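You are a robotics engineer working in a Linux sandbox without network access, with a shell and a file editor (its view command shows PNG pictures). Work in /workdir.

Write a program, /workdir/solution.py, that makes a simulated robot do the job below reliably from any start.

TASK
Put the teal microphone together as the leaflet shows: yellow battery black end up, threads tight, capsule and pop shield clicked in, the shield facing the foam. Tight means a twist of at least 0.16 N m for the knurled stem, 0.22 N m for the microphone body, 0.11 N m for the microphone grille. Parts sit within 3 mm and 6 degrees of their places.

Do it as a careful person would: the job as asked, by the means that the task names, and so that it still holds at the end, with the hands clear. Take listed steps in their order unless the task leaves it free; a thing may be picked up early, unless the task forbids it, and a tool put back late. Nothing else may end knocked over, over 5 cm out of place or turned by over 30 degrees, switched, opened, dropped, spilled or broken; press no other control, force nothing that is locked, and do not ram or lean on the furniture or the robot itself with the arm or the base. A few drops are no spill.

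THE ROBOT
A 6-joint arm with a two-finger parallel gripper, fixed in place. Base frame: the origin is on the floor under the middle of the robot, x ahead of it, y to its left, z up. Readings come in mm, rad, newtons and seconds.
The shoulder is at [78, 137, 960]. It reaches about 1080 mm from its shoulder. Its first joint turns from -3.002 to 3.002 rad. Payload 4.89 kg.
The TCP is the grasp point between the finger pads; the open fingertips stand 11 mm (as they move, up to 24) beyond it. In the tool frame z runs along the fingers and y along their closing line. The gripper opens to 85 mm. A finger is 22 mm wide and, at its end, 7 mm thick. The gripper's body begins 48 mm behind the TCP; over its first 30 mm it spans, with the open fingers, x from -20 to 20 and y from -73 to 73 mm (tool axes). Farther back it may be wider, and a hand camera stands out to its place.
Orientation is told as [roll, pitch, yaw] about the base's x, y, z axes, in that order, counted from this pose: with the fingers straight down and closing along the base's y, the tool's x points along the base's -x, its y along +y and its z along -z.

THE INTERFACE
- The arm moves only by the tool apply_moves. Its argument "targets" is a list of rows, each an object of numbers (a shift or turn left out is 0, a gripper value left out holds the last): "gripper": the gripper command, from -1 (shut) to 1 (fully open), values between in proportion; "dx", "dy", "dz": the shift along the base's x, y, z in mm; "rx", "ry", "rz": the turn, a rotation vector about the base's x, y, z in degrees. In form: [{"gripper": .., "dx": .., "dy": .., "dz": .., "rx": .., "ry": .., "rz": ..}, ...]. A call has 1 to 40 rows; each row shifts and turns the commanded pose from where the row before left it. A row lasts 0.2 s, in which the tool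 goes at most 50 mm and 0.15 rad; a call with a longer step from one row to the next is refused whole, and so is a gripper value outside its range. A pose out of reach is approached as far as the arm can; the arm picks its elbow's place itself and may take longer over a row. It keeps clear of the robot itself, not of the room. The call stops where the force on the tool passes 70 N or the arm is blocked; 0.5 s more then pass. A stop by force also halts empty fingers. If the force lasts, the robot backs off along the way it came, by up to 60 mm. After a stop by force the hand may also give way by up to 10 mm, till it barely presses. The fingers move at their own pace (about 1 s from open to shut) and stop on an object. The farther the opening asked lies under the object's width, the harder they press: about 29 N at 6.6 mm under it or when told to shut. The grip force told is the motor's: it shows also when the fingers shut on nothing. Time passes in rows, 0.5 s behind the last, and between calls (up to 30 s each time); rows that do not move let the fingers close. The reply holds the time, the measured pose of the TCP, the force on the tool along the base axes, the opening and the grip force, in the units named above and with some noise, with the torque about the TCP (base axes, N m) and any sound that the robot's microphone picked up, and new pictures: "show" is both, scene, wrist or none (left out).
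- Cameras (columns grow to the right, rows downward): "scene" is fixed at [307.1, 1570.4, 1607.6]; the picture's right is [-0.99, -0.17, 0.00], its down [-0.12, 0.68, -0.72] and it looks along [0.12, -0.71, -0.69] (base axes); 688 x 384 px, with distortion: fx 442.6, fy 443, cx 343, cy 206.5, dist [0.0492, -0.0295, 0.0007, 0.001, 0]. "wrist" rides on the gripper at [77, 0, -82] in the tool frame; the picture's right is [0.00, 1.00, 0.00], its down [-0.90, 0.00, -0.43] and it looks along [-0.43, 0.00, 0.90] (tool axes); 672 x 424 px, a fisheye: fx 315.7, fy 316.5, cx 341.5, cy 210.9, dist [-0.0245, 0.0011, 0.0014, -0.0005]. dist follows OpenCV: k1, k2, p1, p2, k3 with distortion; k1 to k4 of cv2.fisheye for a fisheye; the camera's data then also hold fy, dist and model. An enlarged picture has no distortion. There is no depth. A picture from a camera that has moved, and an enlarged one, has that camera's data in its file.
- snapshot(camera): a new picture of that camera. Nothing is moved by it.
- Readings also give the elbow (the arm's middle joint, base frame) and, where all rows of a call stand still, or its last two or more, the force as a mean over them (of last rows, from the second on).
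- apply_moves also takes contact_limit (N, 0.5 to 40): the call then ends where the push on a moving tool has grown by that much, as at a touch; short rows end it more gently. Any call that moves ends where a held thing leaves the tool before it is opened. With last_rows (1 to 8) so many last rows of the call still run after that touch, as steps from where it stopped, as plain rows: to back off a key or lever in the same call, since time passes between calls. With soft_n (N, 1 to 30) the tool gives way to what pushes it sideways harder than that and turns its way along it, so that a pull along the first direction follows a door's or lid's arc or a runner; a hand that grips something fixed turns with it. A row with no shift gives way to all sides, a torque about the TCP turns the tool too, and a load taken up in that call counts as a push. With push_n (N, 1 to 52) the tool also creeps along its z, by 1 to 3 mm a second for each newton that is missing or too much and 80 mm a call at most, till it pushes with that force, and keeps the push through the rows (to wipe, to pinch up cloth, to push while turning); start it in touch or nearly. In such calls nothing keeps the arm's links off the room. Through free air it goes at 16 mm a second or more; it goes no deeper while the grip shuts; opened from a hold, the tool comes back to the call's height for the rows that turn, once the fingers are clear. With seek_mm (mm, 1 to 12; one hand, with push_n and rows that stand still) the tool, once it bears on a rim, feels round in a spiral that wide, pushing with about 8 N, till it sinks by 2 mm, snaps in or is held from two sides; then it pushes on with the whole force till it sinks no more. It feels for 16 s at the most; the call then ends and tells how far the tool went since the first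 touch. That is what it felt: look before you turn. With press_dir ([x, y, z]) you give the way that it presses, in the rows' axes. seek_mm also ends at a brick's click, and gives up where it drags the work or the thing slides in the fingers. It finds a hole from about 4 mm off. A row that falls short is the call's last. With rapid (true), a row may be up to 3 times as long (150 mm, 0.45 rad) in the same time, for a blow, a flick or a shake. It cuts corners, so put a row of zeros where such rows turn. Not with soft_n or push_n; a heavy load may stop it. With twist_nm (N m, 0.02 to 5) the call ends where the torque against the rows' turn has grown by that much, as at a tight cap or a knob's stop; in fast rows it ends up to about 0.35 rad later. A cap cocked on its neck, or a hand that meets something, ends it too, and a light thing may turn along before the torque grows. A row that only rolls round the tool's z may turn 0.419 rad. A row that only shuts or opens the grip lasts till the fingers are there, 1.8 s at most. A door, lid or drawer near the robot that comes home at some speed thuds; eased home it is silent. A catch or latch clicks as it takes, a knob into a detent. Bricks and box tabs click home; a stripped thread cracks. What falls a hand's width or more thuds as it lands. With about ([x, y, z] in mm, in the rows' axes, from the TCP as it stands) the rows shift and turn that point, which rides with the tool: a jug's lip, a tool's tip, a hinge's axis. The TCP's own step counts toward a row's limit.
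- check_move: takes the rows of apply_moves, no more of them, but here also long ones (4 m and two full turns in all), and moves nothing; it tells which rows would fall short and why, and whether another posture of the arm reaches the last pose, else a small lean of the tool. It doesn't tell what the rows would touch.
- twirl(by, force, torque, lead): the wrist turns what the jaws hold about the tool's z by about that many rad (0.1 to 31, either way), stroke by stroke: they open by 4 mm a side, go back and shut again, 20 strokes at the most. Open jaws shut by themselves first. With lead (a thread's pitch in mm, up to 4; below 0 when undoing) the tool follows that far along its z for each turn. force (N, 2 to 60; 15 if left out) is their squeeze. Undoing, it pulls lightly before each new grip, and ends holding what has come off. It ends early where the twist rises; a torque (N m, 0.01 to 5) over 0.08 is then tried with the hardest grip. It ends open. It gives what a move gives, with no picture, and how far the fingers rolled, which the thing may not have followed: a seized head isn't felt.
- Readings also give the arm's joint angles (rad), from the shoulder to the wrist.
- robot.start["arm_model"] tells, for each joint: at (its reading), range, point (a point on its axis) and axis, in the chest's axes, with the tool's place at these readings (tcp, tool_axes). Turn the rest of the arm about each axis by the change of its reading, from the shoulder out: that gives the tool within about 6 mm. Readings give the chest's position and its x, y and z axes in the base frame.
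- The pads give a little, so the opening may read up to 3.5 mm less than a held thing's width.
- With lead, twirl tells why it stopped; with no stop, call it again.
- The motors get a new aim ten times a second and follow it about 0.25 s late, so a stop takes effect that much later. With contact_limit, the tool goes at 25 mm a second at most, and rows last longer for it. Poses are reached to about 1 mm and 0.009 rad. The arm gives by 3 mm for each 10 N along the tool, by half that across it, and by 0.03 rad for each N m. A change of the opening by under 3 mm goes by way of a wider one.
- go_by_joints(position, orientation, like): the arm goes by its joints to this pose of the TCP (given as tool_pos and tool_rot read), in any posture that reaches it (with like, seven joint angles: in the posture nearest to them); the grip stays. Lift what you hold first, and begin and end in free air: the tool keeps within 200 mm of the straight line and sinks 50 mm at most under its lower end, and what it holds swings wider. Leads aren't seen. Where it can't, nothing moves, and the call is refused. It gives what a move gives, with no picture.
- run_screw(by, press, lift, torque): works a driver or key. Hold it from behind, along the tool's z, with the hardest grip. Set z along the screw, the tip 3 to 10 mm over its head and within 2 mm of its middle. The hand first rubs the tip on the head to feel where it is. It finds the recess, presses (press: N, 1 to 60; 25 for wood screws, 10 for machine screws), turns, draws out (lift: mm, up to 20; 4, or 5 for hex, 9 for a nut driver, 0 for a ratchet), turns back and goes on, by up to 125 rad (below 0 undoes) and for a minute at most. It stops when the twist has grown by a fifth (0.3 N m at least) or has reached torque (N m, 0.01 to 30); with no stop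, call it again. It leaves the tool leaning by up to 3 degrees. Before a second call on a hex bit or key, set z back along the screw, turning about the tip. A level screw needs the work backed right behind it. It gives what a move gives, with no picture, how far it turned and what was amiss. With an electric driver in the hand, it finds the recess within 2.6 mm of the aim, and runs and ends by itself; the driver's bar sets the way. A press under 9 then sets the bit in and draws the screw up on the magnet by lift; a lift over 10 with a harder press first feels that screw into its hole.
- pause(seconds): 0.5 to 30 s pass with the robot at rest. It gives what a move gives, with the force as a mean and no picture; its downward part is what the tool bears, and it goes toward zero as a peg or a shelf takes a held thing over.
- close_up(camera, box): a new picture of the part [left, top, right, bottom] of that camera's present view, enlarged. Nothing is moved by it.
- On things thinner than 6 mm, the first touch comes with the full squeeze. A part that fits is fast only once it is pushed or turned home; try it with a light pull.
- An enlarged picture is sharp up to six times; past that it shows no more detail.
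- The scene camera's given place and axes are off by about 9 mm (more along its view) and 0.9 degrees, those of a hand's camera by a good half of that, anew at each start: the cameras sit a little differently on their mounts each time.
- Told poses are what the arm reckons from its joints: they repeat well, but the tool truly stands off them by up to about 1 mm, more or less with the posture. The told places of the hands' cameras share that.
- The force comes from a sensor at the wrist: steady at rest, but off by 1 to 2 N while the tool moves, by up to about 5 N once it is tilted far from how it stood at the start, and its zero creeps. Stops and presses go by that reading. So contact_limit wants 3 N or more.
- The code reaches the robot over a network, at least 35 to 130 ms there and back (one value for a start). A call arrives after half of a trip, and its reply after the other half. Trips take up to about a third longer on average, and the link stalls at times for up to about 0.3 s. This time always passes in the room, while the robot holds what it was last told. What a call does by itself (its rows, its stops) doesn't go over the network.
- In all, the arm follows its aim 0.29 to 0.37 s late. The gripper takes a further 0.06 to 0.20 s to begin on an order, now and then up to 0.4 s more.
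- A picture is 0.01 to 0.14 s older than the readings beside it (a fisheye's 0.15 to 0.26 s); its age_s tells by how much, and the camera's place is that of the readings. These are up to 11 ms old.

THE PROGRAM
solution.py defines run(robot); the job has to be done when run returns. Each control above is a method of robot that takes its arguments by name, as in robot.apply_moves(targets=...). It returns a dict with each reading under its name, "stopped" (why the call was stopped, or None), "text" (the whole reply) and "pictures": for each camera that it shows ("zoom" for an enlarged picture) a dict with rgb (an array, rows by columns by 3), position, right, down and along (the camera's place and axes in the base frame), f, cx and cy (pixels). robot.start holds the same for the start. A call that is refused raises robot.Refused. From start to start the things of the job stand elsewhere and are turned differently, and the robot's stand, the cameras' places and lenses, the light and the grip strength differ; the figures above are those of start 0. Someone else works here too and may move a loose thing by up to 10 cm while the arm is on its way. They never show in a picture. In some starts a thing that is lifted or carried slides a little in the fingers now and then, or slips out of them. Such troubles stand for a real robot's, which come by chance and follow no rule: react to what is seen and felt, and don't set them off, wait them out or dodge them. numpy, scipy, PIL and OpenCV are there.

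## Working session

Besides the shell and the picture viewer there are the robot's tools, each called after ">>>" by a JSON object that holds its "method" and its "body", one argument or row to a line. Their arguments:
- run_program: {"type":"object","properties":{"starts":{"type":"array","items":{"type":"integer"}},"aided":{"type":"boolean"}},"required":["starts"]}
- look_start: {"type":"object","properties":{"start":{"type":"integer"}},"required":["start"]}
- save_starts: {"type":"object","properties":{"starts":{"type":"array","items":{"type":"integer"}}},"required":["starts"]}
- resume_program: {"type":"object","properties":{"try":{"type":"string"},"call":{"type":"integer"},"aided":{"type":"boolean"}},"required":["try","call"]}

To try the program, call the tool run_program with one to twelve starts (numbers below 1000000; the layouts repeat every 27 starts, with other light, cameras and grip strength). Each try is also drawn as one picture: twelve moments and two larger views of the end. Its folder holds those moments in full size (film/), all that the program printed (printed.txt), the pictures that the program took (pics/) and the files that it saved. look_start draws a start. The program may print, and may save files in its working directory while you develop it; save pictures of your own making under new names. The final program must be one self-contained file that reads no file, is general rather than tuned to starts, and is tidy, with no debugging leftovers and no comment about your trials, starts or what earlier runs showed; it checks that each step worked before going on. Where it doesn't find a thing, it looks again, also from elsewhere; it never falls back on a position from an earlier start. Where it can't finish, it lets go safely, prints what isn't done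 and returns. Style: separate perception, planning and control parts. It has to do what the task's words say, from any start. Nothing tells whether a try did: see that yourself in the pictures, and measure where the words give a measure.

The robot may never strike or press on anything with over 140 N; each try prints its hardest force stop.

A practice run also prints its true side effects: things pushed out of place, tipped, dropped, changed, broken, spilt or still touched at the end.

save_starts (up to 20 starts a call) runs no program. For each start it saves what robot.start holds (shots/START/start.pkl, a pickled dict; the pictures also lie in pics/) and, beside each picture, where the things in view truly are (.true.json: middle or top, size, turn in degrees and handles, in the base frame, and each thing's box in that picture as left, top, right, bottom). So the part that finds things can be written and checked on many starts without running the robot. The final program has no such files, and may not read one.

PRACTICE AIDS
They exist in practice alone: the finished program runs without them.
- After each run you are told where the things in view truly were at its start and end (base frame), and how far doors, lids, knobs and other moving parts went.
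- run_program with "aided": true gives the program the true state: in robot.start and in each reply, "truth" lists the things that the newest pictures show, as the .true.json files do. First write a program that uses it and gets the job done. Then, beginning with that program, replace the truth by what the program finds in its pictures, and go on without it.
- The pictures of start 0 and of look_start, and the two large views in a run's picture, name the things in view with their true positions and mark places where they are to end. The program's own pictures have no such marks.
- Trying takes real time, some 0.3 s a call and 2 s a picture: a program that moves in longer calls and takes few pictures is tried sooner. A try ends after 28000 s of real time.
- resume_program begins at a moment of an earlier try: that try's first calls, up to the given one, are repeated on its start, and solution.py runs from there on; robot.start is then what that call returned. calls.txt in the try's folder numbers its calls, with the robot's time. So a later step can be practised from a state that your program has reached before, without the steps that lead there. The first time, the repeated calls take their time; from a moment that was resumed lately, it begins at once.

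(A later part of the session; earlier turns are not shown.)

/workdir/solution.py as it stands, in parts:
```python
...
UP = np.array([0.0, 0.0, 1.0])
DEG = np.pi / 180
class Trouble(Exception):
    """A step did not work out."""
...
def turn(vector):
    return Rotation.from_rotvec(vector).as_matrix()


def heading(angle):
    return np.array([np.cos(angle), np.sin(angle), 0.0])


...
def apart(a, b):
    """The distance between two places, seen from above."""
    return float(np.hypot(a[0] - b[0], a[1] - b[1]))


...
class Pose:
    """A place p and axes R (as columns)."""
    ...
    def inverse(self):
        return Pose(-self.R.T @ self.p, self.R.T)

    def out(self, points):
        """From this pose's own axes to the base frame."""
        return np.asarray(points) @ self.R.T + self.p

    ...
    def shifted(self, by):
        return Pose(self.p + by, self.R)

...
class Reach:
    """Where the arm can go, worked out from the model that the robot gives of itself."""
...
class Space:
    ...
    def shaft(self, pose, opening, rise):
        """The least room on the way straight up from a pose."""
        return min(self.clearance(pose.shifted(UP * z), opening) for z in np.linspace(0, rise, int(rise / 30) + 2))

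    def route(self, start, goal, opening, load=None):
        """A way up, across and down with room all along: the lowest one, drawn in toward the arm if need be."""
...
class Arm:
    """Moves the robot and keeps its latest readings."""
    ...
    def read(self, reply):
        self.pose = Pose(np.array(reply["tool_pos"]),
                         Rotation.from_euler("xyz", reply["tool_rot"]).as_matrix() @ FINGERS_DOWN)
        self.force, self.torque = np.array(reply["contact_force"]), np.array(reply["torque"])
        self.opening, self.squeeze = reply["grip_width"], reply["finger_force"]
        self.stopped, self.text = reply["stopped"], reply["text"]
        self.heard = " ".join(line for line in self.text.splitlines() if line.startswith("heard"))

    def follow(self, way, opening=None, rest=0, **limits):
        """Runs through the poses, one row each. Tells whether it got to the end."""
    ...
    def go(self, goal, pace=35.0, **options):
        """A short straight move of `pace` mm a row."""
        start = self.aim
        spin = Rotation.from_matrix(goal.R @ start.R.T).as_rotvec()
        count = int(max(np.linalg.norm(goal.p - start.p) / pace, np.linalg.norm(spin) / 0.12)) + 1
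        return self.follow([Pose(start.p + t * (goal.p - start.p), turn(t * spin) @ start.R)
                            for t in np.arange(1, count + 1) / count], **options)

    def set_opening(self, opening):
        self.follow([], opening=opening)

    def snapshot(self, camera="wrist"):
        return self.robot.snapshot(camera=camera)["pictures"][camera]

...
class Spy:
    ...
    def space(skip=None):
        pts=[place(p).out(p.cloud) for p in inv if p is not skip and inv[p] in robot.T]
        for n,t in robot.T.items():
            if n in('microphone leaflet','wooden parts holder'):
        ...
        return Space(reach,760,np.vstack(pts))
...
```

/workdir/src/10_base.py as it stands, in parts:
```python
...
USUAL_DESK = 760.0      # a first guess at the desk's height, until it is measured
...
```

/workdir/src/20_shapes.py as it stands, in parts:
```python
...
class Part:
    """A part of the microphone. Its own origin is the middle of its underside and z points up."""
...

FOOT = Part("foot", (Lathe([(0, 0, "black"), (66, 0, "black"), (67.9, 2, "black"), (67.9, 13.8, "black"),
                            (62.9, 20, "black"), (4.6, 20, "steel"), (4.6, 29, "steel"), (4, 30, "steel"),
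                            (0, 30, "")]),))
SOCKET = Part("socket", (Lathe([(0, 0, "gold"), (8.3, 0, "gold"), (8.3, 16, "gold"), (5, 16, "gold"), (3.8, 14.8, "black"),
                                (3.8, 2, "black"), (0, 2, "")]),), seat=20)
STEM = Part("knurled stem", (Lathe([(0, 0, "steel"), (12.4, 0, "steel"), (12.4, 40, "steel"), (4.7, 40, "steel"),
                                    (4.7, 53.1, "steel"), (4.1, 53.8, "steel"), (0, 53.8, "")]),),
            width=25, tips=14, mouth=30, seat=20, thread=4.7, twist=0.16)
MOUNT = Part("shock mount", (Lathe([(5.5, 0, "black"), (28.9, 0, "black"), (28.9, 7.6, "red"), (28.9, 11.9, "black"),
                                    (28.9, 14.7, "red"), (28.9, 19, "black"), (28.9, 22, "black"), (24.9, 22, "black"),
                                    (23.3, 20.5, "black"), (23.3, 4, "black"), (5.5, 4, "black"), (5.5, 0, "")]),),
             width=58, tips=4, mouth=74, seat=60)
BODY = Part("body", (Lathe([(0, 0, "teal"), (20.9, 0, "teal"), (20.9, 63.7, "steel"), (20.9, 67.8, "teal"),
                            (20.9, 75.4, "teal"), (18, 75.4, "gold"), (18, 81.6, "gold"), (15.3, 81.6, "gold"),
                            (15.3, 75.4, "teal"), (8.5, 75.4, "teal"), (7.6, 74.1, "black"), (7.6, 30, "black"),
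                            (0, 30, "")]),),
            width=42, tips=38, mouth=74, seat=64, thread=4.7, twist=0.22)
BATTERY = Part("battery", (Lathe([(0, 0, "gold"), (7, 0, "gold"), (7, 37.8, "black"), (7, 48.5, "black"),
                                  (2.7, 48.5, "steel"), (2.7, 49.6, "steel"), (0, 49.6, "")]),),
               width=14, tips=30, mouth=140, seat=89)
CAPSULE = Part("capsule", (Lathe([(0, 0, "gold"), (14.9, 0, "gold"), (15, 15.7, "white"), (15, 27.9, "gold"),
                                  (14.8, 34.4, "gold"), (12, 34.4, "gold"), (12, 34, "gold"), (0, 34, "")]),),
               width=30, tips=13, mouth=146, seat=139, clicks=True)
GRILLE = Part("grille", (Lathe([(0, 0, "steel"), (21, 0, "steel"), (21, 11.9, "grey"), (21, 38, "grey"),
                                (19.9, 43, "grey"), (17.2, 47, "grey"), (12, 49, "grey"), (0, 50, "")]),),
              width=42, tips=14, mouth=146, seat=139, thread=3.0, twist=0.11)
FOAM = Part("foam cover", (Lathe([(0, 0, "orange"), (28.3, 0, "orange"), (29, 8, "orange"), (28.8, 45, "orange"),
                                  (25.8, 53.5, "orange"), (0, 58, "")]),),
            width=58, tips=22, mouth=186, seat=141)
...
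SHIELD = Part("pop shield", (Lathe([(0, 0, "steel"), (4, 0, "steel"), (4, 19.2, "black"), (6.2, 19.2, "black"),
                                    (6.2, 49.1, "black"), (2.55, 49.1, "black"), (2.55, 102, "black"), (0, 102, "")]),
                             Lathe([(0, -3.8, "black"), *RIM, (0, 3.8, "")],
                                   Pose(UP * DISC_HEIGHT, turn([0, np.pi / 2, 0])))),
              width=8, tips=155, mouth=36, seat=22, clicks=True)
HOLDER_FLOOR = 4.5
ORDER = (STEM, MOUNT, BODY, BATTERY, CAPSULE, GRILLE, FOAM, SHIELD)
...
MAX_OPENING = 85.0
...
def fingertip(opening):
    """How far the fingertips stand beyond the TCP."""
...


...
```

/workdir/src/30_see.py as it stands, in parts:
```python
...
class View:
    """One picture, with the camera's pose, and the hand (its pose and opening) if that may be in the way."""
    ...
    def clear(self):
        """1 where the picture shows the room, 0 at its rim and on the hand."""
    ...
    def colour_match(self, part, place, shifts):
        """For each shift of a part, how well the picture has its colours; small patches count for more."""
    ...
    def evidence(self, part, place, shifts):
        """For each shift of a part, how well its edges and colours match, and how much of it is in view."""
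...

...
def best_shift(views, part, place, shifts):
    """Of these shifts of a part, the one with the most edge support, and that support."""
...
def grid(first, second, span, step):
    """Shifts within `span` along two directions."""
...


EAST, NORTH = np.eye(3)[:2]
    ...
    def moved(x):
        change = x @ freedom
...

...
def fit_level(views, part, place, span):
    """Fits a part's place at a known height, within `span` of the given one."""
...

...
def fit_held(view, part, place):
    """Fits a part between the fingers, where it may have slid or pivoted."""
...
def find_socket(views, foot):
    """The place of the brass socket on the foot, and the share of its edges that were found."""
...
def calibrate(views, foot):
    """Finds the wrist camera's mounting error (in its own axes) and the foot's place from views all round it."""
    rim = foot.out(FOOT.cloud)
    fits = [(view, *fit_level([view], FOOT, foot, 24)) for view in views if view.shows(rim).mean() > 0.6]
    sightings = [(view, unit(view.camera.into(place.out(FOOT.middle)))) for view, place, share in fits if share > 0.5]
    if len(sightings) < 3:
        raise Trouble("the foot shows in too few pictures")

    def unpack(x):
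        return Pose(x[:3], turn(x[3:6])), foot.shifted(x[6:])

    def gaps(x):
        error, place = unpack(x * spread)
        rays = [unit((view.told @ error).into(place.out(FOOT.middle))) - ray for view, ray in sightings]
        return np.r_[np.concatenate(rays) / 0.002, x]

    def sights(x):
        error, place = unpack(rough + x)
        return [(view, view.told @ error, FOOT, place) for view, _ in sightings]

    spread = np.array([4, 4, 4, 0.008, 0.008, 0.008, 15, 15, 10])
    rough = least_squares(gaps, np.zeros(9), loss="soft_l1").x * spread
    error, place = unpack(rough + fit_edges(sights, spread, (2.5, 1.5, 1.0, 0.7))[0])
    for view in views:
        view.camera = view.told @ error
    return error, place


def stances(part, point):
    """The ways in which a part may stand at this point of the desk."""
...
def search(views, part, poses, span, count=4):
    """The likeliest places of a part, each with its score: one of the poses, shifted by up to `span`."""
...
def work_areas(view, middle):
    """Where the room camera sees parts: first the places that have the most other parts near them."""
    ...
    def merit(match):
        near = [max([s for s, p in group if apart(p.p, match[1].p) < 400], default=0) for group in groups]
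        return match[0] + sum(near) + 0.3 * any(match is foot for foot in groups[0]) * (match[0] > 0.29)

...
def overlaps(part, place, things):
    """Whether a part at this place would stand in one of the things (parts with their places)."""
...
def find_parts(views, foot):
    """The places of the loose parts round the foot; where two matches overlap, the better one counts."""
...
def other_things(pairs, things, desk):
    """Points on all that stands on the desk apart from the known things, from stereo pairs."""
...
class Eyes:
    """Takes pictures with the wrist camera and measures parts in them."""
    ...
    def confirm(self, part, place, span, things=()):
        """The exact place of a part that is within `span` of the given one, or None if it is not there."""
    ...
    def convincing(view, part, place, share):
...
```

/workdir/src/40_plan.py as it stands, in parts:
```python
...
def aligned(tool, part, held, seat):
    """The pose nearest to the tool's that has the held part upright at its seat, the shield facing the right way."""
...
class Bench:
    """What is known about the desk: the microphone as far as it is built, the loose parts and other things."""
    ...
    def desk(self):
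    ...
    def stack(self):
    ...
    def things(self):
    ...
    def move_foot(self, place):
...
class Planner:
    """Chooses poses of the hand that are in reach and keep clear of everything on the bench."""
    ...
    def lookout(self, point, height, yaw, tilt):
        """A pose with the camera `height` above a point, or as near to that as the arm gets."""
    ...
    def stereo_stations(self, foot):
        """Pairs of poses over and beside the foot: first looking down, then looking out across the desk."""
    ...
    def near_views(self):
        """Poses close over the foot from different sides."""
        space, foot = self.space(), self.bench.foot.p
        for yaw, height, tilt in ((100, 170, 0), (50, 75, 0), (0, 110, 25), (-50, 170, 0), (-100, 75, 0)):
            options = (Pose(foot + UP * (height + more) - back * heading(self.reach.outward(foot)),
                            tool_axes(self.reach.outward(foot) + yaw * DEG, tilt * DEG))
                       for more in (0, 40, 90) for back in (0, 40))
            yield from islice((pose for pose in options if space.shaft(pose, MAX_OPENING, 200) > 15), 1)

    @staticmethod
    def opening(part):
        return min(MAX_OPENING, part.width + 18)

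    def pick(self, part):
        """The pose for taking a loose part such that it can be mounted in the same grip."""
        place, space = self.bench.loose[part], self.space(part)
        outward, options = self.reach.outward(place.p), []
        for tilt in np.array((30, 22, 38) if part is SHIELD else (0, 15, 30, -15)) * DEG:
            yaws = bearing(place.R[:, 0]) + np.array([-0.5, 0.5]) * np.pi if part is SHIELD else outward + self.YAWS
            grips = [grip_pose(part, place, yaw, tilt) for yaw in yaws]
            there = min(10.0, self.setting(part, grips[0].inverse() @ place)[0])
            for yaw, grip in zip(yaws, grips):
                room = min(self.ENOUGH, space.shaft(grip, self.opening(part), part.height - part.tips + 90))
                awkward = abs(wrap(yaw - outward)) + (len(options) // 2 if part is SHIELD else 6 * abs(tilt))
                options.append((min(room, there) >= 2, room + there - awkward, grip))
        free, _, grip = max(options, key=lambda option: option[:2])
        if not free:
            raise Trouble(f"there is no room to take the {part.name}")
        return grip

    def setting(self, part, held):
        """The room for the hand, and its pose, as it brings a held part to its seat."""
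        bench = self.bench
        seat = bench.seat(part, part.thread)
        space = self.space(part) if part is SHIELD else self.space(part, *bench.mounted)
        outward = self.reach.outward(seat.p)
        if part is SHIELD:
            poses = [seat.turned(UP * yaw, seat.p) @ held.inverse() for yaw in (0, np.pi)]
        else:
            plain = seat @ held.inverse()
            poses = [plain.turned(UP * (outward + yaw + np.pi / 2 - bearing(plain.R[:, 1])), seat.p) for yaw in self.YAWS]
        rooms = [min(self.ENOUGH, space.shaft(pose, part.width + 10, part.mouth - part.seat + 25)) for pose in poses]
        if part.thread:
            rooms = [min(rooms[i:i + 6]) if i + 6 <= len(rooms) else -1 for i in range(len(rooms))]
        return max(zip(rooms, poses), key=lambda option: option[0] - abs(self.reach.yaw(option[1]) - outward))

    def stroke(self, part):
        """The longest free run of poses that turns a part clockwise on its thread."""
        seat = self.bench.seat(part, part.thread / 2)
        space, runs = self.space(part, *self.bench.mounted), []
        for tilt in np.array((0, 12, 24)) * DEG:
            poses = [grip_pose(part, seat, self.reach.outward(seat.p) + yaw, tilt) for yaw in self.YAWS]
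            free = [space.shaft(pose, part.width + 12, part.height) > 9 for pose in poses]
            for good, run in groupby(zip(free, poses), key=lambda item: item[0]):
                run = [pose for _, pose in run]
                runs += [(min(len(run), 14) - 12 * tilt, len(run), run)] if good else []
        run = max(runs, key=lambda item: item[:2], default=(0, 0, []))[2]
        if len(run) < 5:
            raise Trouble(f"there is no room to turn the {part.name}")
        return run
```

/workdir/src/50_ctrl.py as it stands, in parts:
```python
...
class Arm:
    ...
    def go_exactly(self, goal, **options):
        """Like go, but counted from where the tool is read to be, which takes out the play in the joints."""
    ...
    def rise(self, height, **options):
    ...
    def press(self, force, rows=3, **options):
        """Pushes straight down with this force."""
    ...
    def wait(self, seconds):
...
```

```bash
cd /workdir; python3 - <<'E'
s=open('src/30_see.py').read()
s=s.replace('''           "grey":''','''           "slate": ((0.15, 0.75), (-0.02, 0.01), (-0.03, 0.01)),
           "grey":''')
s=s.replace(' + 0.3 * any(match is foot for foot in groups[0]) * (match[0] > 0.29)','')
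open('src/30_see.py','w').write(s)
s=open('src/20_shapes.py').read()
a=s.index('FOOT = Part('); b=s.index('SOCKET = Part(')
s=s[:a]+s[a:b].replace('"black"','"slate"')+s[b:]
s=s.replace('(5, 16, "gold"), (3.8, 14.8, "black"),\n                                (3.8, 2, "black")','(5.2, 16, "gold"), (4.3, 15, "black"),\n                                (4.3, 2, "black")')
open('src/20_shapes.py','w').write(s)
E
cat > src/60_job.py <<'E'
# ======================================================================== the job

class Lost(Trouble):
    """The part is no longer between the fingers."""


class Job:
    """Builds the microphone part by part, and checks each step before it goes on."""
    TIGHTER = 1.6           # threads are tightened to this many times the twist that counts as tight
    HOVER = 22.0            # height over its mouth at which a held part is lined up

    def __init__(self, robot):
        self.arm = Arm(robot)
        self.eyes = Eyes(self.arm)
        self.plan = Planner(Reach(robot.start), self.arm.mount)
        self.bench = None
        self.part = self.held = self.taken_from = None      # what the hand holds, its pose in the tool, its old place

    def run(self):
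        self.survey()
        for part in ORDER:
            self.mount(part)
        self.withdraw()

    def mount(self, part):
        for tries_left in (3, 2, 1, 0):
            try:
                self.fetch(part)
                self.insert(part)
                self.let_go(part)
                if part.thread:
                    self.screw(part)
                self.inspect(part)
                return
            except Trouble as trouble:
                print(f"{part.name}: {trouble}")
                self.put_back()
                if not tries_left:
                    raise

    # ---- moving

    def travel(self, goal, opening=None):
        """Goes to a pose by a free way, and comes to rest there."""
        arm, load = self.arm, self.part and (self.part, self.held)
        width = self.part.width if load else max(opening or 0, arm.opening)
        way = self.plan.space(self.part).route(arm.aim, goal, width, load)
        arrived = arm.follow(way, opening=None if load else opening, rest=2)
        self.check_grip()
        if not arrived:
            raise Trouble(f"the hand was stopped on its way: {arm.stopped}")

    def check_grip(self):
        if self.part and self.arm.opening < 0.55 * self.part.width:
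            lost, self.part = self.part, None
            self.bench.loose[lost] = self.arm.pose @ self.held
            raise Lost("it slipped out of the fingers")

    def reach_down(self, grip):
        """The last stretch to a grip, slowly enough to stop at a touch."""
        if not self.arm.go_exactly(grip, pace=5, contact_limit=6, rest=2):
            self.arm.rise(60)
            raise Trouble("the hand touched something on its way down")

    def withdraw(self):
        point = self.bench.foot.p
        outward = self.plan.reach.outward(point)
        self.travel(self.plan.lookout(point - 200 * heading(outward), 430, outward, 0), MAX_OPENING)

    # ---- finding things

    def look_down(self, point):
        self.travel(self.plan.lookout(point, 430, self.plan.reach.outward(point), -10 * DEG), MAX_OPENING)
        return self.eyes.wide()

    def places_to_look(self):
        """Where the room camera sees parts, then all round in front of the robot."""
        middle = np.r_[self.plan.reach.base[:2], USUAL_DESK]
        yield from work_areas(View(self.arm.robot.start["pictures"]["scene"]), middle)[:3]
        yield from work_areas(View(self.arm.snapshot("scene")), middle)[:2]
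        for swing in sorted(np.arange(-120, 121, 30) * DEG, key=abs):
            yield middle + 750 * heading(swing)

    def find_foot(self):
        for point in self.places_to_look():
            view = self.look_down(point)
            for score, place in search([view], FOOT, [Pose(point)], 450, 2):
                socket = find_socket([view], place)[0]
                if score > 0.3 and view.colour_match(SOCKET, socket, np.zeros((1, 3)))[0] > 0.4:
                    self.eyes.white = view.white
                    return place
        raise Trouble("the microphone's foot is nowhere to be seen")

    def survey(self):
        """Finds the foot, calibrates the wrist camera on it, and maps the parts and whatever else stands about."""
        eyes, plan = self.eyes, self.plan
        foot, pairs, close = self.find_foot(), [], []
        for station in plan.stereo_stations(foot):
            pairs.append([])
            for pose in station:
                self.travel(pose)
                pairs[-1].append(eyes.wide())
        for yaw in (-90 * DEG, 90 * DEG):
            self.travel(plan.lookout(foot.p, 420, plan.reach.outward(foot.p) + yaw, 0))
            close.append(eyes.close(foot.out(FOOT.cloud), 30))
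        wide = sum(pairs, [])
        eyes.error, foot = calibrate(wide + close, foot)
        self.bench = bench = plan.bench = Bench(foot, find_socket(close, foot)[0], loose=find_parts(wide[:6:2], foot))
        bench.others = other_things(pairs, bench.things(), bench.desk)
        for pose in plan.near_views():
            self.travel(pose)
            close.append(eyes.close(foot.out(FOOT.cloud), 8))
        eyes.error, bench.foot = calibrate(close, foot)
        bench.socket = find_socket(close, bench.foot)[0]
        bench.loose = {part: place.shifted(UP * (bench.foot.p - foot.p)) for part, place in bench.loose.items()}

    def keep_track(self):
        """Notes which of the loose parts have been moved since they were last seen."""
        view, bench = self.eyes.wide(), self.bench
        for part, place in list(bench.loose.items()):
            match, seen = view.evidence(part, place, grid(EAST, NORTH, 4, 2))
            if match.max() > 0.2 or seen.mean() < 0.5 or part is SHIELD:
                continue
            for score, there in search([view], part, [place], 120):
                if score > 0.35 and not overlaps(part, there, bench.things()):
                    bench.loose[part] = there
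                    break

    def find(self, part):
        """Looks for a part: near where it last was, then from other places all round the foot."""
        bench = self.bench
        outward = self.plan.reach.outward(bench.foot.p)
        last = bench.loose.pop(part, bench.foot)
        points = [np.r_[last.p[:2], bench.desk]] + [
            bench.foot.p + side * heading(outward + np.pi / 2) + ahead * heading(outward)
            for ahead in (-30, 150, -200) for side in (0, -230, 230)]
        for point in points:
            view = self.look_down(point)
            for score, place in search([view], part, stances(part, point), 300):
                if score > 0.1 and not overlaps(part, place, bench.things()):
                    place = self.eyes.confirm(part, place, 6, bench.things())
                    if place:
                        bench.loose[part] = place
                        return
        raise Trouble("it is nowhere to be seen")

    def check_foot(self, view):
        """Measures the foot in a view; tells whether it is still where it was."""
        bench = self.bench
        view.screens = bench.stack()[1:] + ([(self.part, self.arm.pose @ self.held)] if self.part else [])
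        place, share = fit_level([view], FOOT, bench.foot, 5)
        view.screens = []
        if share < 0.5 or apart(place.p, bench.foot.p) > 3:
            return False
        bench.move_foot(place)
        return True

    def follow_foot(self):
        """Finds the foot again after it has been moved."""
        bench = self.bench
        self.arm.wait(2)
        for side in (0, 120, -120):
            point = bench.foot.p + side * heading(self.plan.reach.outward(bench.foot.p) + np.pi / 2)
            for _, place in search([self.look_down(point)], FOOT, [bench.foot], 150, 1):
                view = self.eyes.close(place.out(FOOT.cloud), 12)
                bench.move_foot(fit_level([view], FOOT, place, 8)[0])
                if self.check_foot(view):
                    bench.socket = find_socket([view], bench.foot)[0]
                    return
        raise Trouble("the foot is nowhere to be seen")

    # ---- taking a part

    def stays(self, part, span, tolerance):
        """Measures a loose part afresh; tells whether it is where it was thought to be."""
        bench = self.bench
        before = bench.loose[part]
        place = self.eyes.confirm(part, before, span, bench.things())
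        if place:
            bench.loose[part] = place
        return bool(place) and apart(place.out(part.middle), before.out(part.middle)) < tolerance

    def approach(self, part):
        """Brings the open fingers round a part; tells whether the part stayed put meanwhile."""
        arm, bench = self.arm, self.bench
        before, grip = bench.loose[part], self.plan.pick(part)
        near = UP * (part.height - part.tips + 22)
        self.travel(grip.shifted(near + UP * 60), self.plan.opening(part))
        self.keep_track()
        if bench.loose[part] is not before:
            return False
        if self.plan.space(part).shaft(grip, arm.opening, 90) < 2:
            raise Trouble("something has been put in the way")
        arm.go(grip.shifted(near), rest=4)
        if not self.stays(part, 10, 7):
            return False
        grip = grip.shifted(bench.loose[part].out(UP * part.tips) - before.out(UP * part.tips))
        arm.go(grip.shifted(near), rest=1)
        self.reach_down(grip)
        if part is SHIELD or self.stays(part, 4, 2.5):
            return True
        arm.go(grip.shifted(near))
        return False

    def fetch(self, part):
        arm, bench = self.arm, self.bench
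        for _ in range(5):
            if part not in bench.loose:
                self.find(part)
            if self.approach(part):
                break
            arm.wait(2)
            self.find(part)
        else:
            raise Trouble("it does not stay where it is seen")
        arm.set_opening(0)
        if not -4 < arm.opening - part.width < 3:
            arm.set_opening(self.plan.opening(part))
            arm.rise(part.height)
            raise Trouble("the fingers did not close on it")
        place = bench.loose.pop(part)
        across = arm.pose.R[:, 1]
        centred = place.shifted(across * ((arm.pose.p - place.out(UP * part.tips)) @ across))
        self.part, self.held, self.taken_from = part, arm.pose.inverse() @ centred, place
        arm.rise(45, pace=15)
        self.check_grip()

    def put_back(self):
        """Sets whatever the hand holds down where it came from, and lifts the open hand clear."""
        arm, part = self.arm, self.part
        if part:
            try:
                place = Pose(self.taken_from.p, self.taken_from.R if part is SHIELD else np.eye(3))
                grip = self.taken_from @ self.held.inverse()
                self.travel(grip.shifted(UP * 45))
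                self.measure_held()
                grip = aligned(arm.pose, part, self.held, place)
                arm.go_exactly(grip.shifted(UP * 25))
                arm.go(grip.shifted(-UP * 12), pace=2, contact_limit=4)
                self.bench.loose[part] = Pose(np.r_[(arm.pose @ self.held).p[:2], place.p[2]], place.R)
            except Lost:
                pass
            self.part = None
        arm.set_opening(min(MAX_OPENING, max(arm.opening, part.width if part else 0) + 12))
        arm.rise(max(0.0, min(70.0, self.bench.desk + 300 - arm.aim.p[2])), pace=15)

    # ---- mounting it

    def measure_held(self, *also):
        """Measures how the part sits in the fingers, in a view that also shows the given points."""
        arm, part = self.arm, self.part
        place = arm.pose @ self.held
        view = self.eyes.close(np.vstack([place.out(part.cloud), *also]), 8)
        place, share = fit_held(view, part, place)
        if not self.eyes.convincing(view, part, place, share):
            raise Trouble("it is not to be seen in the fingers")
        self.held = arm.pose.inverse() @ place
        return view

    def height_held(self):
        """How far the held part's underside is above the desk."""
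        return (self.arm.pose @ self.held).p[2] - self.bench.desk

    def line_up(self, part):
        """Brings the held part over its mouth; gives the tool's pose that has it at its seat."""
        arm, bench = self.arm, self.bench
        for _ in range(3):
            room, pose = self.plan.setting(part, self.held)
            if room < 1:
                raise Trouble("there is no room for the hand at the microphone")
            self.travel(pose.shifted(UP * (part.mouth + self.HOVER - part.seat - part.thread)))
            arm.wait(0.5)
            view = self.measure_held(bench.foot.out(FOOT.cloud))
            if self.check_foot(view):
                return aligned(arm.pose, part, self.held, bench.seat(part))
            self.follow_foot()
        raise Trouble("the foot does not stay where it is seen")

    def deepest(self, part, seated):
        """How far over its seat a part can be brought while it is held."""
        if part is not BATTERY:
            return part.thread
        corners = seated.out(np.array([[x, 0, fingertip(part.width)] for x in (-11, 11)]))
        return self.bench.seat(BODY).p[2] + BODY.height + 2.5 - corners[:, 2].min()

    def lower(self, part, seated):
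        """Lowers a lined-up part onto the microphone, feeling for the way in; tells whether it went in."""
        arm = self.arm
        stop, mouth = self.deepest(part, seated), part.mouth - part.seat
        sounds = []

        def short():
            sounds.append(arm.heard)
            self.check_grip()
            return self.height_held() - part.seat - stop

        arm.go_exactly(seated.shifted(UP * (mouth + 11)), pace=8)
        arm.go_exactly(seated.shifted(UP * (mouth + 3)), pace=4)
        beyond = 0 if part is BATTERY else 5
        free = arm.go_exactly(seated.shifted(UP * (stop - beyond)), pace=2.0 if mouth - stop > 16 else 1.2, contact_limit=4)
        if short() < -3.5 and free:
            return False
        if short() > 2.2 and not (part.clicks and short() < 4) and part is not BATTERY:
            arm.press(8, seek_mm=4)
        if part.clicks and not any(sounds) and short() < 5:
            arm.press(16, rows=8)
        return short() < 2.5

    def insert(self, part):
        for _ in range(3):
            seated = self.line_up(part)
            if self.lower(part, seated):
                return
            self.arm.rise(part.mouth + self.HOVER - self.height_held(), pace=8)
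        raise Trouble("it does not go in")

    def let_go(self, part):
        """Leaves a part on the microphone, a threaded one with a first bit of a turn."""
        arm, bench = self.arm, self.bench
        if part.thread:
            axis = bench.foot.p
            arm.follow([arm.aim.turned(-UP * angle, axis).shifted(-UP * angle) for angle in np.arange(1, 9) * 5 * DEG],
                       twist_nm=0.1)
        self.part = None
        bench.mounted.append(part)
        arm.set_opening(part.width + 10)
        arm.rise(bench.seat(part, part.thread).p[2] + part.height + 20 - arm.aim.p[2] + 24, pace=15, rest=2)

    def screw(self, part):
        """Runs a part down its thread in long strokes with a light grip, then tightens it."""
        arm, stroke = self.arm, self.plan.stroke(part)
        self.travel(stroke[0].shifted(UP * (part.height - part.tips + 25)), part.width + 12)
        self.reach_down(stroke[0])
        yaw, turned = self.plan.reach.yaw, 0.0
        while turned < 12 * np.pi:
            arm.set_opening(part.width - 2.5)
            through = arm.follow([pose.shifted(-UP * 0.05 * i) for i, pose in enumerate(stroke)], twist_nm=0.07)
            turned += yaw(stroke[0]) - yaw(arm.pose)
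            self.stroke_back(part, stroke)
            if not through:
                tight = self.tighten(part, stroke)
                if tight:
                    arm.set_opening(part.width + 12)
                    arm.rise(part.height - part.tips + 22, pace=15, rest=2)
                    return
                self.stroke_back(part, stroke)
        raise Trouble("its thread does not get tight")

    def stroke_back(self, part, stroke):
        arm, yaw = self.arm, self.plan.reach.yaw
        arm.set_opening(part.width + 12)
        back = [pose for pose in stroke[::-1] if yaw(pose) > yaw(arm.pose) - 2 * DEG] or stroke[:1]
        arm.go_exactly(back[0])
        arm.follow(back[1:], rest=2)

    def tighten(self, part, stroke):
        """Turns on in small steps with the full grip; tells whether the twist rose to that of a tight thread."""
        arm, axis = self.arm, self.bench.foot.p
        zero, peak = arm.twist(axis), 0.0
        arm.set_opening(0)
        for step in range(min(30, 3 * (len(stroke) - 1))):
            arm.go(arm.aim.turned(-UP * 2.5 * DEG, axis), rest=2)
            twist = arm.twist(axis) - zero
            peak = max(peak, twist)
            if twist > self.TIGHTER * part.twist:
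                return True
            if step >= 7 and peak < 0.06:
                return False
        return peak > 1.25 * part.twist

    def inspect(self, part):
        """Checks in a picture that a part sits at its seat."""
        bench = self.bench
        seat = bench.seat(part)
        view = self.eyes.close(seat.out(part.cloud), 15)
        view.screens = [thing for thing in bench.stack() if thing[0] is not part]
        shift, _ = best_shift([view], part, seat, np.outer(np.arange(-6, 20, 0.5), UP))
        place, share = fit_pose([view], part, seat.shifted(shift), [0.1 * EAST, 0.1 * NORTH, 3 * UP])
        if share < 0.4 or abs(place.p[2] - seat.p[2]) > 2.5:
            print(f"{part.name} sits {place.p[2] - seat.p[2]:.1f} mm over its seat, share {share:.2f}")


def run(robot):
    job = Job(robot)
    try:
        job.run()
        print("The microphone is assembled.")
    except Trouble as trouble:
        mounted = job.bench.mounted if job.bench else []
        print(f"Stopped: {trouble}. Not mounted: {', '.join(part.name for part in ORDER if part not in mounted)}.")
E
cat > dev/spy.py <<'E'


# ---- development wrapper
import pickle, time, traceback
NAMES={'round microphone foot':FOOT,'knurled stem':STEM,'shock mount':MOUNT,'microphone body':BODY,'yellow battery':BATTERY,'microphone capsule':CAPSULE,'microphone grille':GRILLE,'foam cover':FOAM,'pop shield':SHIELD}
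INV={v:k for k,v in NAMES.items()}
np.set_printoptions(suppress=True,linewidth=200)
LOG=open('log.txt','w')
def log(*a): print(*a,file=LOG,flush=True)
class Spy:
    def __init__(s,robot): s.r=robot; s.start=robot.start; s.T={}; s.Refused=robot.Refused; s.n=0; s.clock=0; s.rec=[]; s.note(robot.start)
    def note(s,r):
        s.last=r; s.clock=r.get('clock',s.clock)
        for t in r.get('truth') or []: s.T[t['name']]=t
        return r
    def __getattr__(s,k):
        def call(**kw):
            r=s.note(getattr(s.r,k)(**kw)); s.n+=1
            if k=='apply_moves':
                T=kw['targets']; heard=[l for l in r['text'].splitlines() if l.startswith('heard')]
                log('    #%d t%.0f rows%d'%(s.n,s.clock,len(T)),{a:b for a,b in kw.items() if a not in('targets','press_dir')} or '','g%.0f'%((T[0]['gripper']+1)*42.5) if 'gripper' in T[0] else '',r['tool_pos'],'yaw%.1f'%(r['tool_rot'][2]/DEG),'F',r['contact_force'],'tz',r['torque'][2],'w',r['grip_width'],r['finger_force'],r['stopped'] or '',heard or '')
            elif r.get('pictures'):
                log('    #%d %s'%(s.n,k))
                if KEEP: pickle.dump(dict(pic=list(r['pictures'].values())[0],tool=(JOB.arm.pose.p,JOB.arm.pose.R),w=JOB.arm.opening,truth=dict(s.T),tag=k,err=(JOB.eyes.error.p,JOB.eyes.error.R),white=JOB.eyes.white),open('p%03d.pkl'%s.n,'wb'))
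            return r
        return call
KEEP=True
def terr(part,place):
    t=SPY.T.get(INV.get(part))
    if place is None: return None
    return '%s lean %.1f'%(place.p.round(1),place.lean/DEG)+(' err %s tilt %s'%((place.out(part.middle*(1.2 if part is FOOT else 1))-t['centre']).round(1),t['tilt']) if t else '')
def trace(cls,name,after=None):
    f=getattr(cls,name)
    def g(self,*a,**k):
        log('>',name,*[x.name for x in a if isinstance(x,Part)],'#%d'%SPY.n); t=time.process_time()
        r=f(self,*a,**k)
        if after: log('<',name,after(self,r,*a),'cpu %.0f'%(time.process_time()-t))
        return r
    setattr(cls,name,g)
def state(j):
    b=j.bench; P=lambda p:(p.p,p.R)
    return dict(foot=P(b.foot),socket=P(b.socket),others=b.others,loose={k.name:P(v) for k,v in b.loose.items()},mounted=[p.name for p in b.mounted],err=P(j.eyes.error),white=j.eyes.white,aim=P(j.arm.aim),start={k:v for k,v in SPY.start.items()})
_mount=Job.mount
def mount(self,part):
    pickle.dump(state(self),open('state_%s.pkl'%part.name.split()[-1],'wb')); log('=====',part.name,'#%d t%.0f'%(SPY.n,SPY.clock)); return _mount(self,part)
Job.mount=mount
trace(Job,'survey',lambda j,r:'\n'+'\n'.join('   %s %s'%(p.name,terr(p,q)) for p,q in j.bench.things())+'\n others %d cam %s %s'%(len(j.bench.others),j.eyes.error.p.round(1),Rotation.from_matrix(j.eyes.error.R).as_rotvec(degrees=True).round(2)))
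trace(Eyes,'confirm',lambda e,r,part,*a:terr(part,r))
trace(Job,'measure_held',lambda j,r,*a:(terr(j.part,j.arm.pose@j.held),'held',j.held.p.round(1)))
trace(Job,'check_foot',lambda j,r,*a:(r,terr(FOOT,j.bench.foot)))
trace(Job,'lower',lambda j,r,*a:(r,'h %.1f'%j.height_held()))
trace(Job,'tighten',lambda j,r,*a:r)
trace(Job,'inspect',lambda j,r,part:SPY.T.get(INV[part]))
trace(Planner,'pick',lambda p,r,part:'tilt %.0f yaw %.0f room %.0f'%(180-r.lean/DEG,p.reach.yaw(r)/DEG,p.space(part).shaft(r,p.opening(part),100)))
trace(Planner,'stroke',lambda p,r,part:'tilt %.0f yaw %.0f..%.0f'%(180-r[0].lean/DEG,p.reach.yaw(r[0])/DEG,p.reach.yaw(r[-1])/DEG))
for n in('find','follow_foot','put_back','let_go','screw','keep_track'): trace(Job,n)
_conv=Eyes.convincing
def conv(view,part,place,share):
    z=np.zeros((1,3)); log('  ?',part.name,'share %.2f colour %.2f ev %.2f'%(share,view.colour_match(part,place,z)[0],view.evidence(part,place,z)[0][0])); return _conv(view,part,place,share)
Eyes.convincing=staticmethod(conv)
_fp=fit_pose
def fit_pose(views,part,place,shifts,*a,**k):
    r=_fp(views,part,place,shifts,*a,**k)
    if np.allclose(shifts[-1],3*UP): log('  seat',part.name,(r[0].p-JOB.bench.seat(part).p).round(1),'share %.2f'%r[1])
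    return r
_init=Job.__init__
def init(self,robot):
    global JOB; JOB=self; _init(self,robot)
Job.__init__=init
_print=print
def print(*a,**k):
    _print(*a,**k)
    if 'file' not in k: _print('!!',*a,file=LOG,flush=True)
_run=run
def run(robot):
    global SPY; SPY=Spy(robot)
    try: _run(SPY)
    except Exception: print(traceback.format_exc())
    print('clock %.0f calls %d cpu %.0f'%(SPY.clock,SPY.n,time.process_time()))
E
cat > dev/build.sh <<'E'
#!/bin/bash
cd /workdir; cat src/*.py > solution.py; [ "$1" = final ] || cat dev/spy.py >> solution.py
[ -n "$2" ] && cat "$2" >> solution.py
python3 -m pyflakes solution.py 2>/dev/null | grep -v redefinition; python3 -c "import ast;ast.parse(open('solution.py').read())"; wc -l solution.py
E
chmod +x dev/build.sh; dev/build.sh; cd /tmp && python3 -c "
exec(open('/workdir/solution.py').read())
st=pickle.load(open('/workdir/shots/7/start.pkl','rb'))
class R: start=st; Refused=ValueError
SPY=Spy(R); j=Job(SPY); f=Pose(np.array([500,560,760.]))
for a,b in j.plan.stereo_stations(f): print(a.p.round(),b.p.round())
j.plan.bench=Bench(f,f.shifted([52,0,20])); b=j.plan.bench
print([p.p.round() for p in j.plan.near_views()])
for p in ORDER:
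    b.loose={p:stances(p,np.array([400,660,760.]))[0]}; g=j.plan.pick(p); print(p.name,g.p.round(),j.plan.setting(p,g.inverse()@b.loose[p])[0], len(j.plan.stroke(p)) if p.thread else ''); b.mounted.append(p)
"; cat log.txt
```

```text
1523 solution.py
[ 688.  434. 1096.] [ 638.  436. 1096.]
[ 520.  585. 1096.] [ 533.  536. 1096.]
[ 334.  713. 1096.] [ 347.  664. 1096.]
[ 364.  759. 1163.] [ 377.  733. 1163.]
[ 545.  617. 1163.] [ 558.  591. 1163.]
[ 725.  474. 1163.] [ 698.  481. 1163.]
[array([500., 560., 930.]), array([500., 560., 835.]), array([500., 560., 870.]), array([500., 560., 930.]), array([500., 560., 835.])]
knurled stem [400. 660. 798.] 16.274550164349762 40
shock mount [400. 660. 784.] 20.0 
body [400. 660. 821.] 20.0 40
battery [400. 660. 814.] 20.0 
capsule [400. 660. 797.] 20.0 
grille [400. 660. 797.] 20.0 40
foam cover [400. 660. 802.] 20.0 
!! [ 688.  434. 1096.] [ 638.  436. 1096.]
!! [ 520.  585. 1096.] [ 533.  536. 1096.]
!! [ 334.  713. 1096.] [ 347.  664. 1096.]
!! [ 364.  759. 1163.] [ 377.  733. 1163.]
!! [ 545.  617. 1163.] [ 558.  591. 1163.]
!! [ 725.  474. 1163.] [ 698.  481. 1163.]
!! [array([500., 560., 930.]), array([500., 560., 835.]), array([500., 560., 870.]), array([500., 560., 930.]), array([500., 560., 835.])]
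> pick knurled stem #0
< pick tilt 0 yaw 63 room 37 cpu 1
> stroke knurled stem #0
< stroke tilt 0 yaw 204..-108 cpu 0
!! knurled stem [400. 660. 798.] 16.274550164349762 40
> pick shock mount #0
< pick tilt 0 yaw 63 room 21 cpu 0
!! shock mount [400. 660. 784.] 20.0 
> pick body #0
< pick tilt 0 yaw 63 room 39 cpu 0
> stroke body #0
< stroke tilt 0 yaw 204..-108 cpu 0
!! body [400. 660. 821.] 20.0 40
> pick battery #0
< pick tilt 0 yaw 63 room 40 cpu 1
!! battery [400. 660. 814.] 20.0 
> pick capsule #0
< pick tilt 0 yaw 63 room 34 cpu 1
!! capsule [400. 660. 797.] 20.0 
> pick grille #0
< pick tilt 0 yaw 63 room 29 cpu 1
> stroke grille #0
< stroke tilt 0 yaw 204..-108 cpu 0
!! grille [400. 660. 797.] 20.0 40
> pick foam cover #0
< pick tilt 0 yaw 63 room 25 cpu 1
!! foam cover [400. 660. 802.] 20.0 
> pick pop shield #0Traceback (most recent call last):
  File "<string>", line 10, in <module>
    b.loose={p:stances(p,np.array([400,660,760.]))[0]}; g=j.plan.pick(p); print(p.name,g.p.round(),j.plan.setting(p,g.inverse()@b.loose[p])[0], len(j.plan.stroke(p)) if p.thread else ''); b.mounted.append(p)
                                                          ~~~~~~~~~~~^^^
  File "<string>", line 1480, in g
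  File "<string>", line 944, in pick
Trouble: there is no room to take the pop shield
```

```bash
cd /workdir; python3 - <<'E'
s=open('src/20_shapes.py').read()
s=s.replace('tips=155, mouth=36','tips=158, mouth=36')
open('src/20_shapes.py','w').write(s)
s=open('src/40_plan.py').read()
s=s.replace('space.shaft(pose, part.width + 10, part.mouth','space.shaft(pose, self.release(part) - 3, part.mouth')
s=s.replace('''    def pick(self, part):''','''    @staticmethod
    def release(part):
        return part.width + (7 if part is SHIELD else 12)

    def pick(self, part):''').replace('space.shaft(pose, part.width + 12, part.height)','space.shaft(pose, self.release(part), part.height)')
open('src/40_plan.py','w').write(s)
s=open('src/60_job.py').read()
s=s.replace('arm.set_opening(part.width + 10)','arm.set_opening(self.plan.release(part))').replace('part.width + 12)','self.plan.release(part))')
open('src/60_job.py','w').write(s)
E
dev/build.sh; cd /tmp && python3 -c "
exec(open('/workdir/solution.py').read())
st=pickle.load(open('/workdir/shots/7/start.pkl','rb'))
class R: start=st; Refused=ValueError
SPY=Spy(R); j=Job(SPY); f=Pose(np.array([500,560,760.]))
j.plan.bench=Bench(f,f.shifted([52.2,0,20]),mounted=list(ORDER[:-1])); b=j.plan.bench
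for p in ORDER[-1:]:
    b.loose={p:stances(p,np.array([300,760,760.]))[0]}; g=j.plan.pick(p); print(p.name,g.p.round(),j.plan.setting(p,g.inverse()@b.loose[p])[0])
"
```

```text
1527 solution.py
pop shield [300. 754. 949.] 3.397264713484901
```

>>> {"method": "run_program", "body": {
  "starts": [7,2],
  "aided": true
}}

```text
start 7: the program ran to its end; ended at 842 s after 381 calls; force stops 0; side effects: none; picture: runs/010_start7/film.png
truly, at the start (base frame, mm): round microphone foot middle [518.0, 565.0, 778.0], turned 42.0 degrees; shock mount middle [608.0, 435.0, 771.0], turned 62.0 degrees; yellow battery middle [575.0, 380.0, 785.0], turned 159.0 degrees; foam cover middle [394.0, 715.0, 789.0], turned 24.0 degrees; knurled stem middle [367.0, 624.0, 787.0], turned -93.0 degrees; microphone body middle [292.0, 638.0, 801.0], turned 14.0 degrees; microphone capsule middle [656.0, 301.0, 777.0], turned 166.0 degrees; microphone grille middle [454.0, 464.0, 785.0], turned 161.0 degrees; pop shield middle [747.0, 408.0, 855.0], turned 22.0 degrees
truly, at the end (base frame, mm): round microphone foot middle [518.0, 566.0, 778.0], turned 42.0 degrees; shock mount middle [518.0, 565.0, 831.0], turned 82.0 degrees; foam cover middle [518.0, 567.0, 930.0], turned -14.0 degrees; knurled stem middle [518.0, 566.0, 807.0], turned -66.0 degrees; microphone body middle [518.0, 566.0, 865.0], turned -22.0 degrees; pop shield middle [741.0, 417.0, 854.0], turned 22.0 degrees; wooden parts holder middle [723.0, 403.0, 770.0], turned -68.0 degrees; marker pen middle [788.0, 506.0, 769.0], turned -37.0 degrees; usb stick middle [679.0, 622.0, 764.0], turned -25.0 degrees; gamepad charging plate middle [997.0, 474.0, 766.0], turned -45.0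 degrees; battery charger middle [856.0, 658.0, 773.0], turned -45.0 degrees; white rechargeable battery middle [763.0, 713.0, 770.0], turned -36.0 degrees; mug middle [1068.0, 247.0, 807.0], turned -75.0 degrees; white rechargeable battery middle [747.0, 748.0, 770.0], turned -59.0 degrees; battery dish middle [738.0, 747.0, 766.0], turned -45.0 degrees; green rechargeable battery middle [714.0, 764.0, 770.0], turned -43.0 degrees
truly, parts that move: racing game case lid turns from 0 (shut) to 115 (open) degrees: 115 at the start, 115 to 115 on the way, 115 at the end; puzzle game case lid turns from 0 (shut) to 115 (open) degrees: 108 at the start, 108 to 108 on the way, 108 at the end
battery sits 10.3 mm over its seat, share 0.97
pop shield: there is no free way for the hand
pop shield: there is no free way for the hand
pop shield: there is no free way for the hand
pop shield: there is no free way for the hand
Stopped: there is no free way for the hand. Not mounted: pop shield.
clock 842 calls 381 cpu 134

start 2: the program ran to its end; ended at 309 s after 122 calls; force stops 0; side effects: mk body is still touched; picture: runs/010_start2/film.png
truly, at the start (base frame, mm): round microphone foot middle [400.0, 684.0, 778.0], turned 158.0 degrees; shock mount middle [518.0, 588.0, 771.0], turned -45.0 degrees; yellow battery middle [563.0, 635.0, 785.0], turned -175.0 degrees; foam cover middle [332.0, 842.0, 789.0], turned -46.0 degrees; knurled stem middle [182.0, 760.0, 787.0], turned 53.0 degrees; microphone body middle [231.0, 833.0, 801.0], turned -109.0 degrees; microphone capsule middle [636.0, 497.0, 777.0], turned -141.0 degrees; microphone grille middle [243.0, 738.0, 785.0], turned -98.0 degrees; pop shield middle [530.0, 457.0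, 855.0], turned 30.0 degrees
truly, at the end (base frame, mm): round microphone foot middle [399.0, 684.0, 778.0], turned 158.0 degrees; shock mount middle [400.0, 684.0, 831.0], turned -33.0 degrees; yellow battery middle [563.0, 635.0, 785.0], turned -175.0 degrees; foam cover middle [332.0, 842.0, 789.0], turned -46.0 degrees; knurled stem middle [399.0, 684.0, 807.0], turned -39.0 degrees; microphone body middle [231.0, 833.0, 845.0], turned -109.0 degrees; microphone capsule middle [636.0, 497.0, 777.0], turned -141.0 degrees; microphone grille middle [243.0, 738.0, 785.0], turned -98.0 degrees; pop shield middle [530.0, 457.0, 855.0], turned 30.0 degrees; racing game disc middle [407.0, 951.0, 764.0], turned -68.0 degrees; racing game case middle [410.0, 954.0, 764.0], turned -48.0 degrees; puzzle game disc middle [297.0, 1049.0, 764.0], turned -39.0 degrees; puzzle game case middle [300.0, 1052.0, 764.0], turned -44.0 degrees; microphone leaflet middle [35.0, 1025.0, 893.0], turned -49.0 degrees; racing game case lid middle [480.0, 1017.0, 830.0], turned to 115.0 degrees (shut 0.0, open 115.0); puzzle game case lid middle [360.0, 1115.0, 833.0], turned to 108.0 degrees (shut 0.0, open 115.0)
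truly, parts that move: racing game case lid turns from 0 (shut) to 115 (open) degrees: 115 at the start, 115 to 115 on the way, 115 at the end; puzzle game case lid turns from 0 (shut) to 115 (open) degrees: 108 at the start, 108 to 108 on the way, 108 at the end
body: there is no free way for the hand
Stopped: there is no free way for the hand. Not mounted: body, battery, capsule, grille, foam cover, pop shield.
clock 309 calls 122 cpu 106
```

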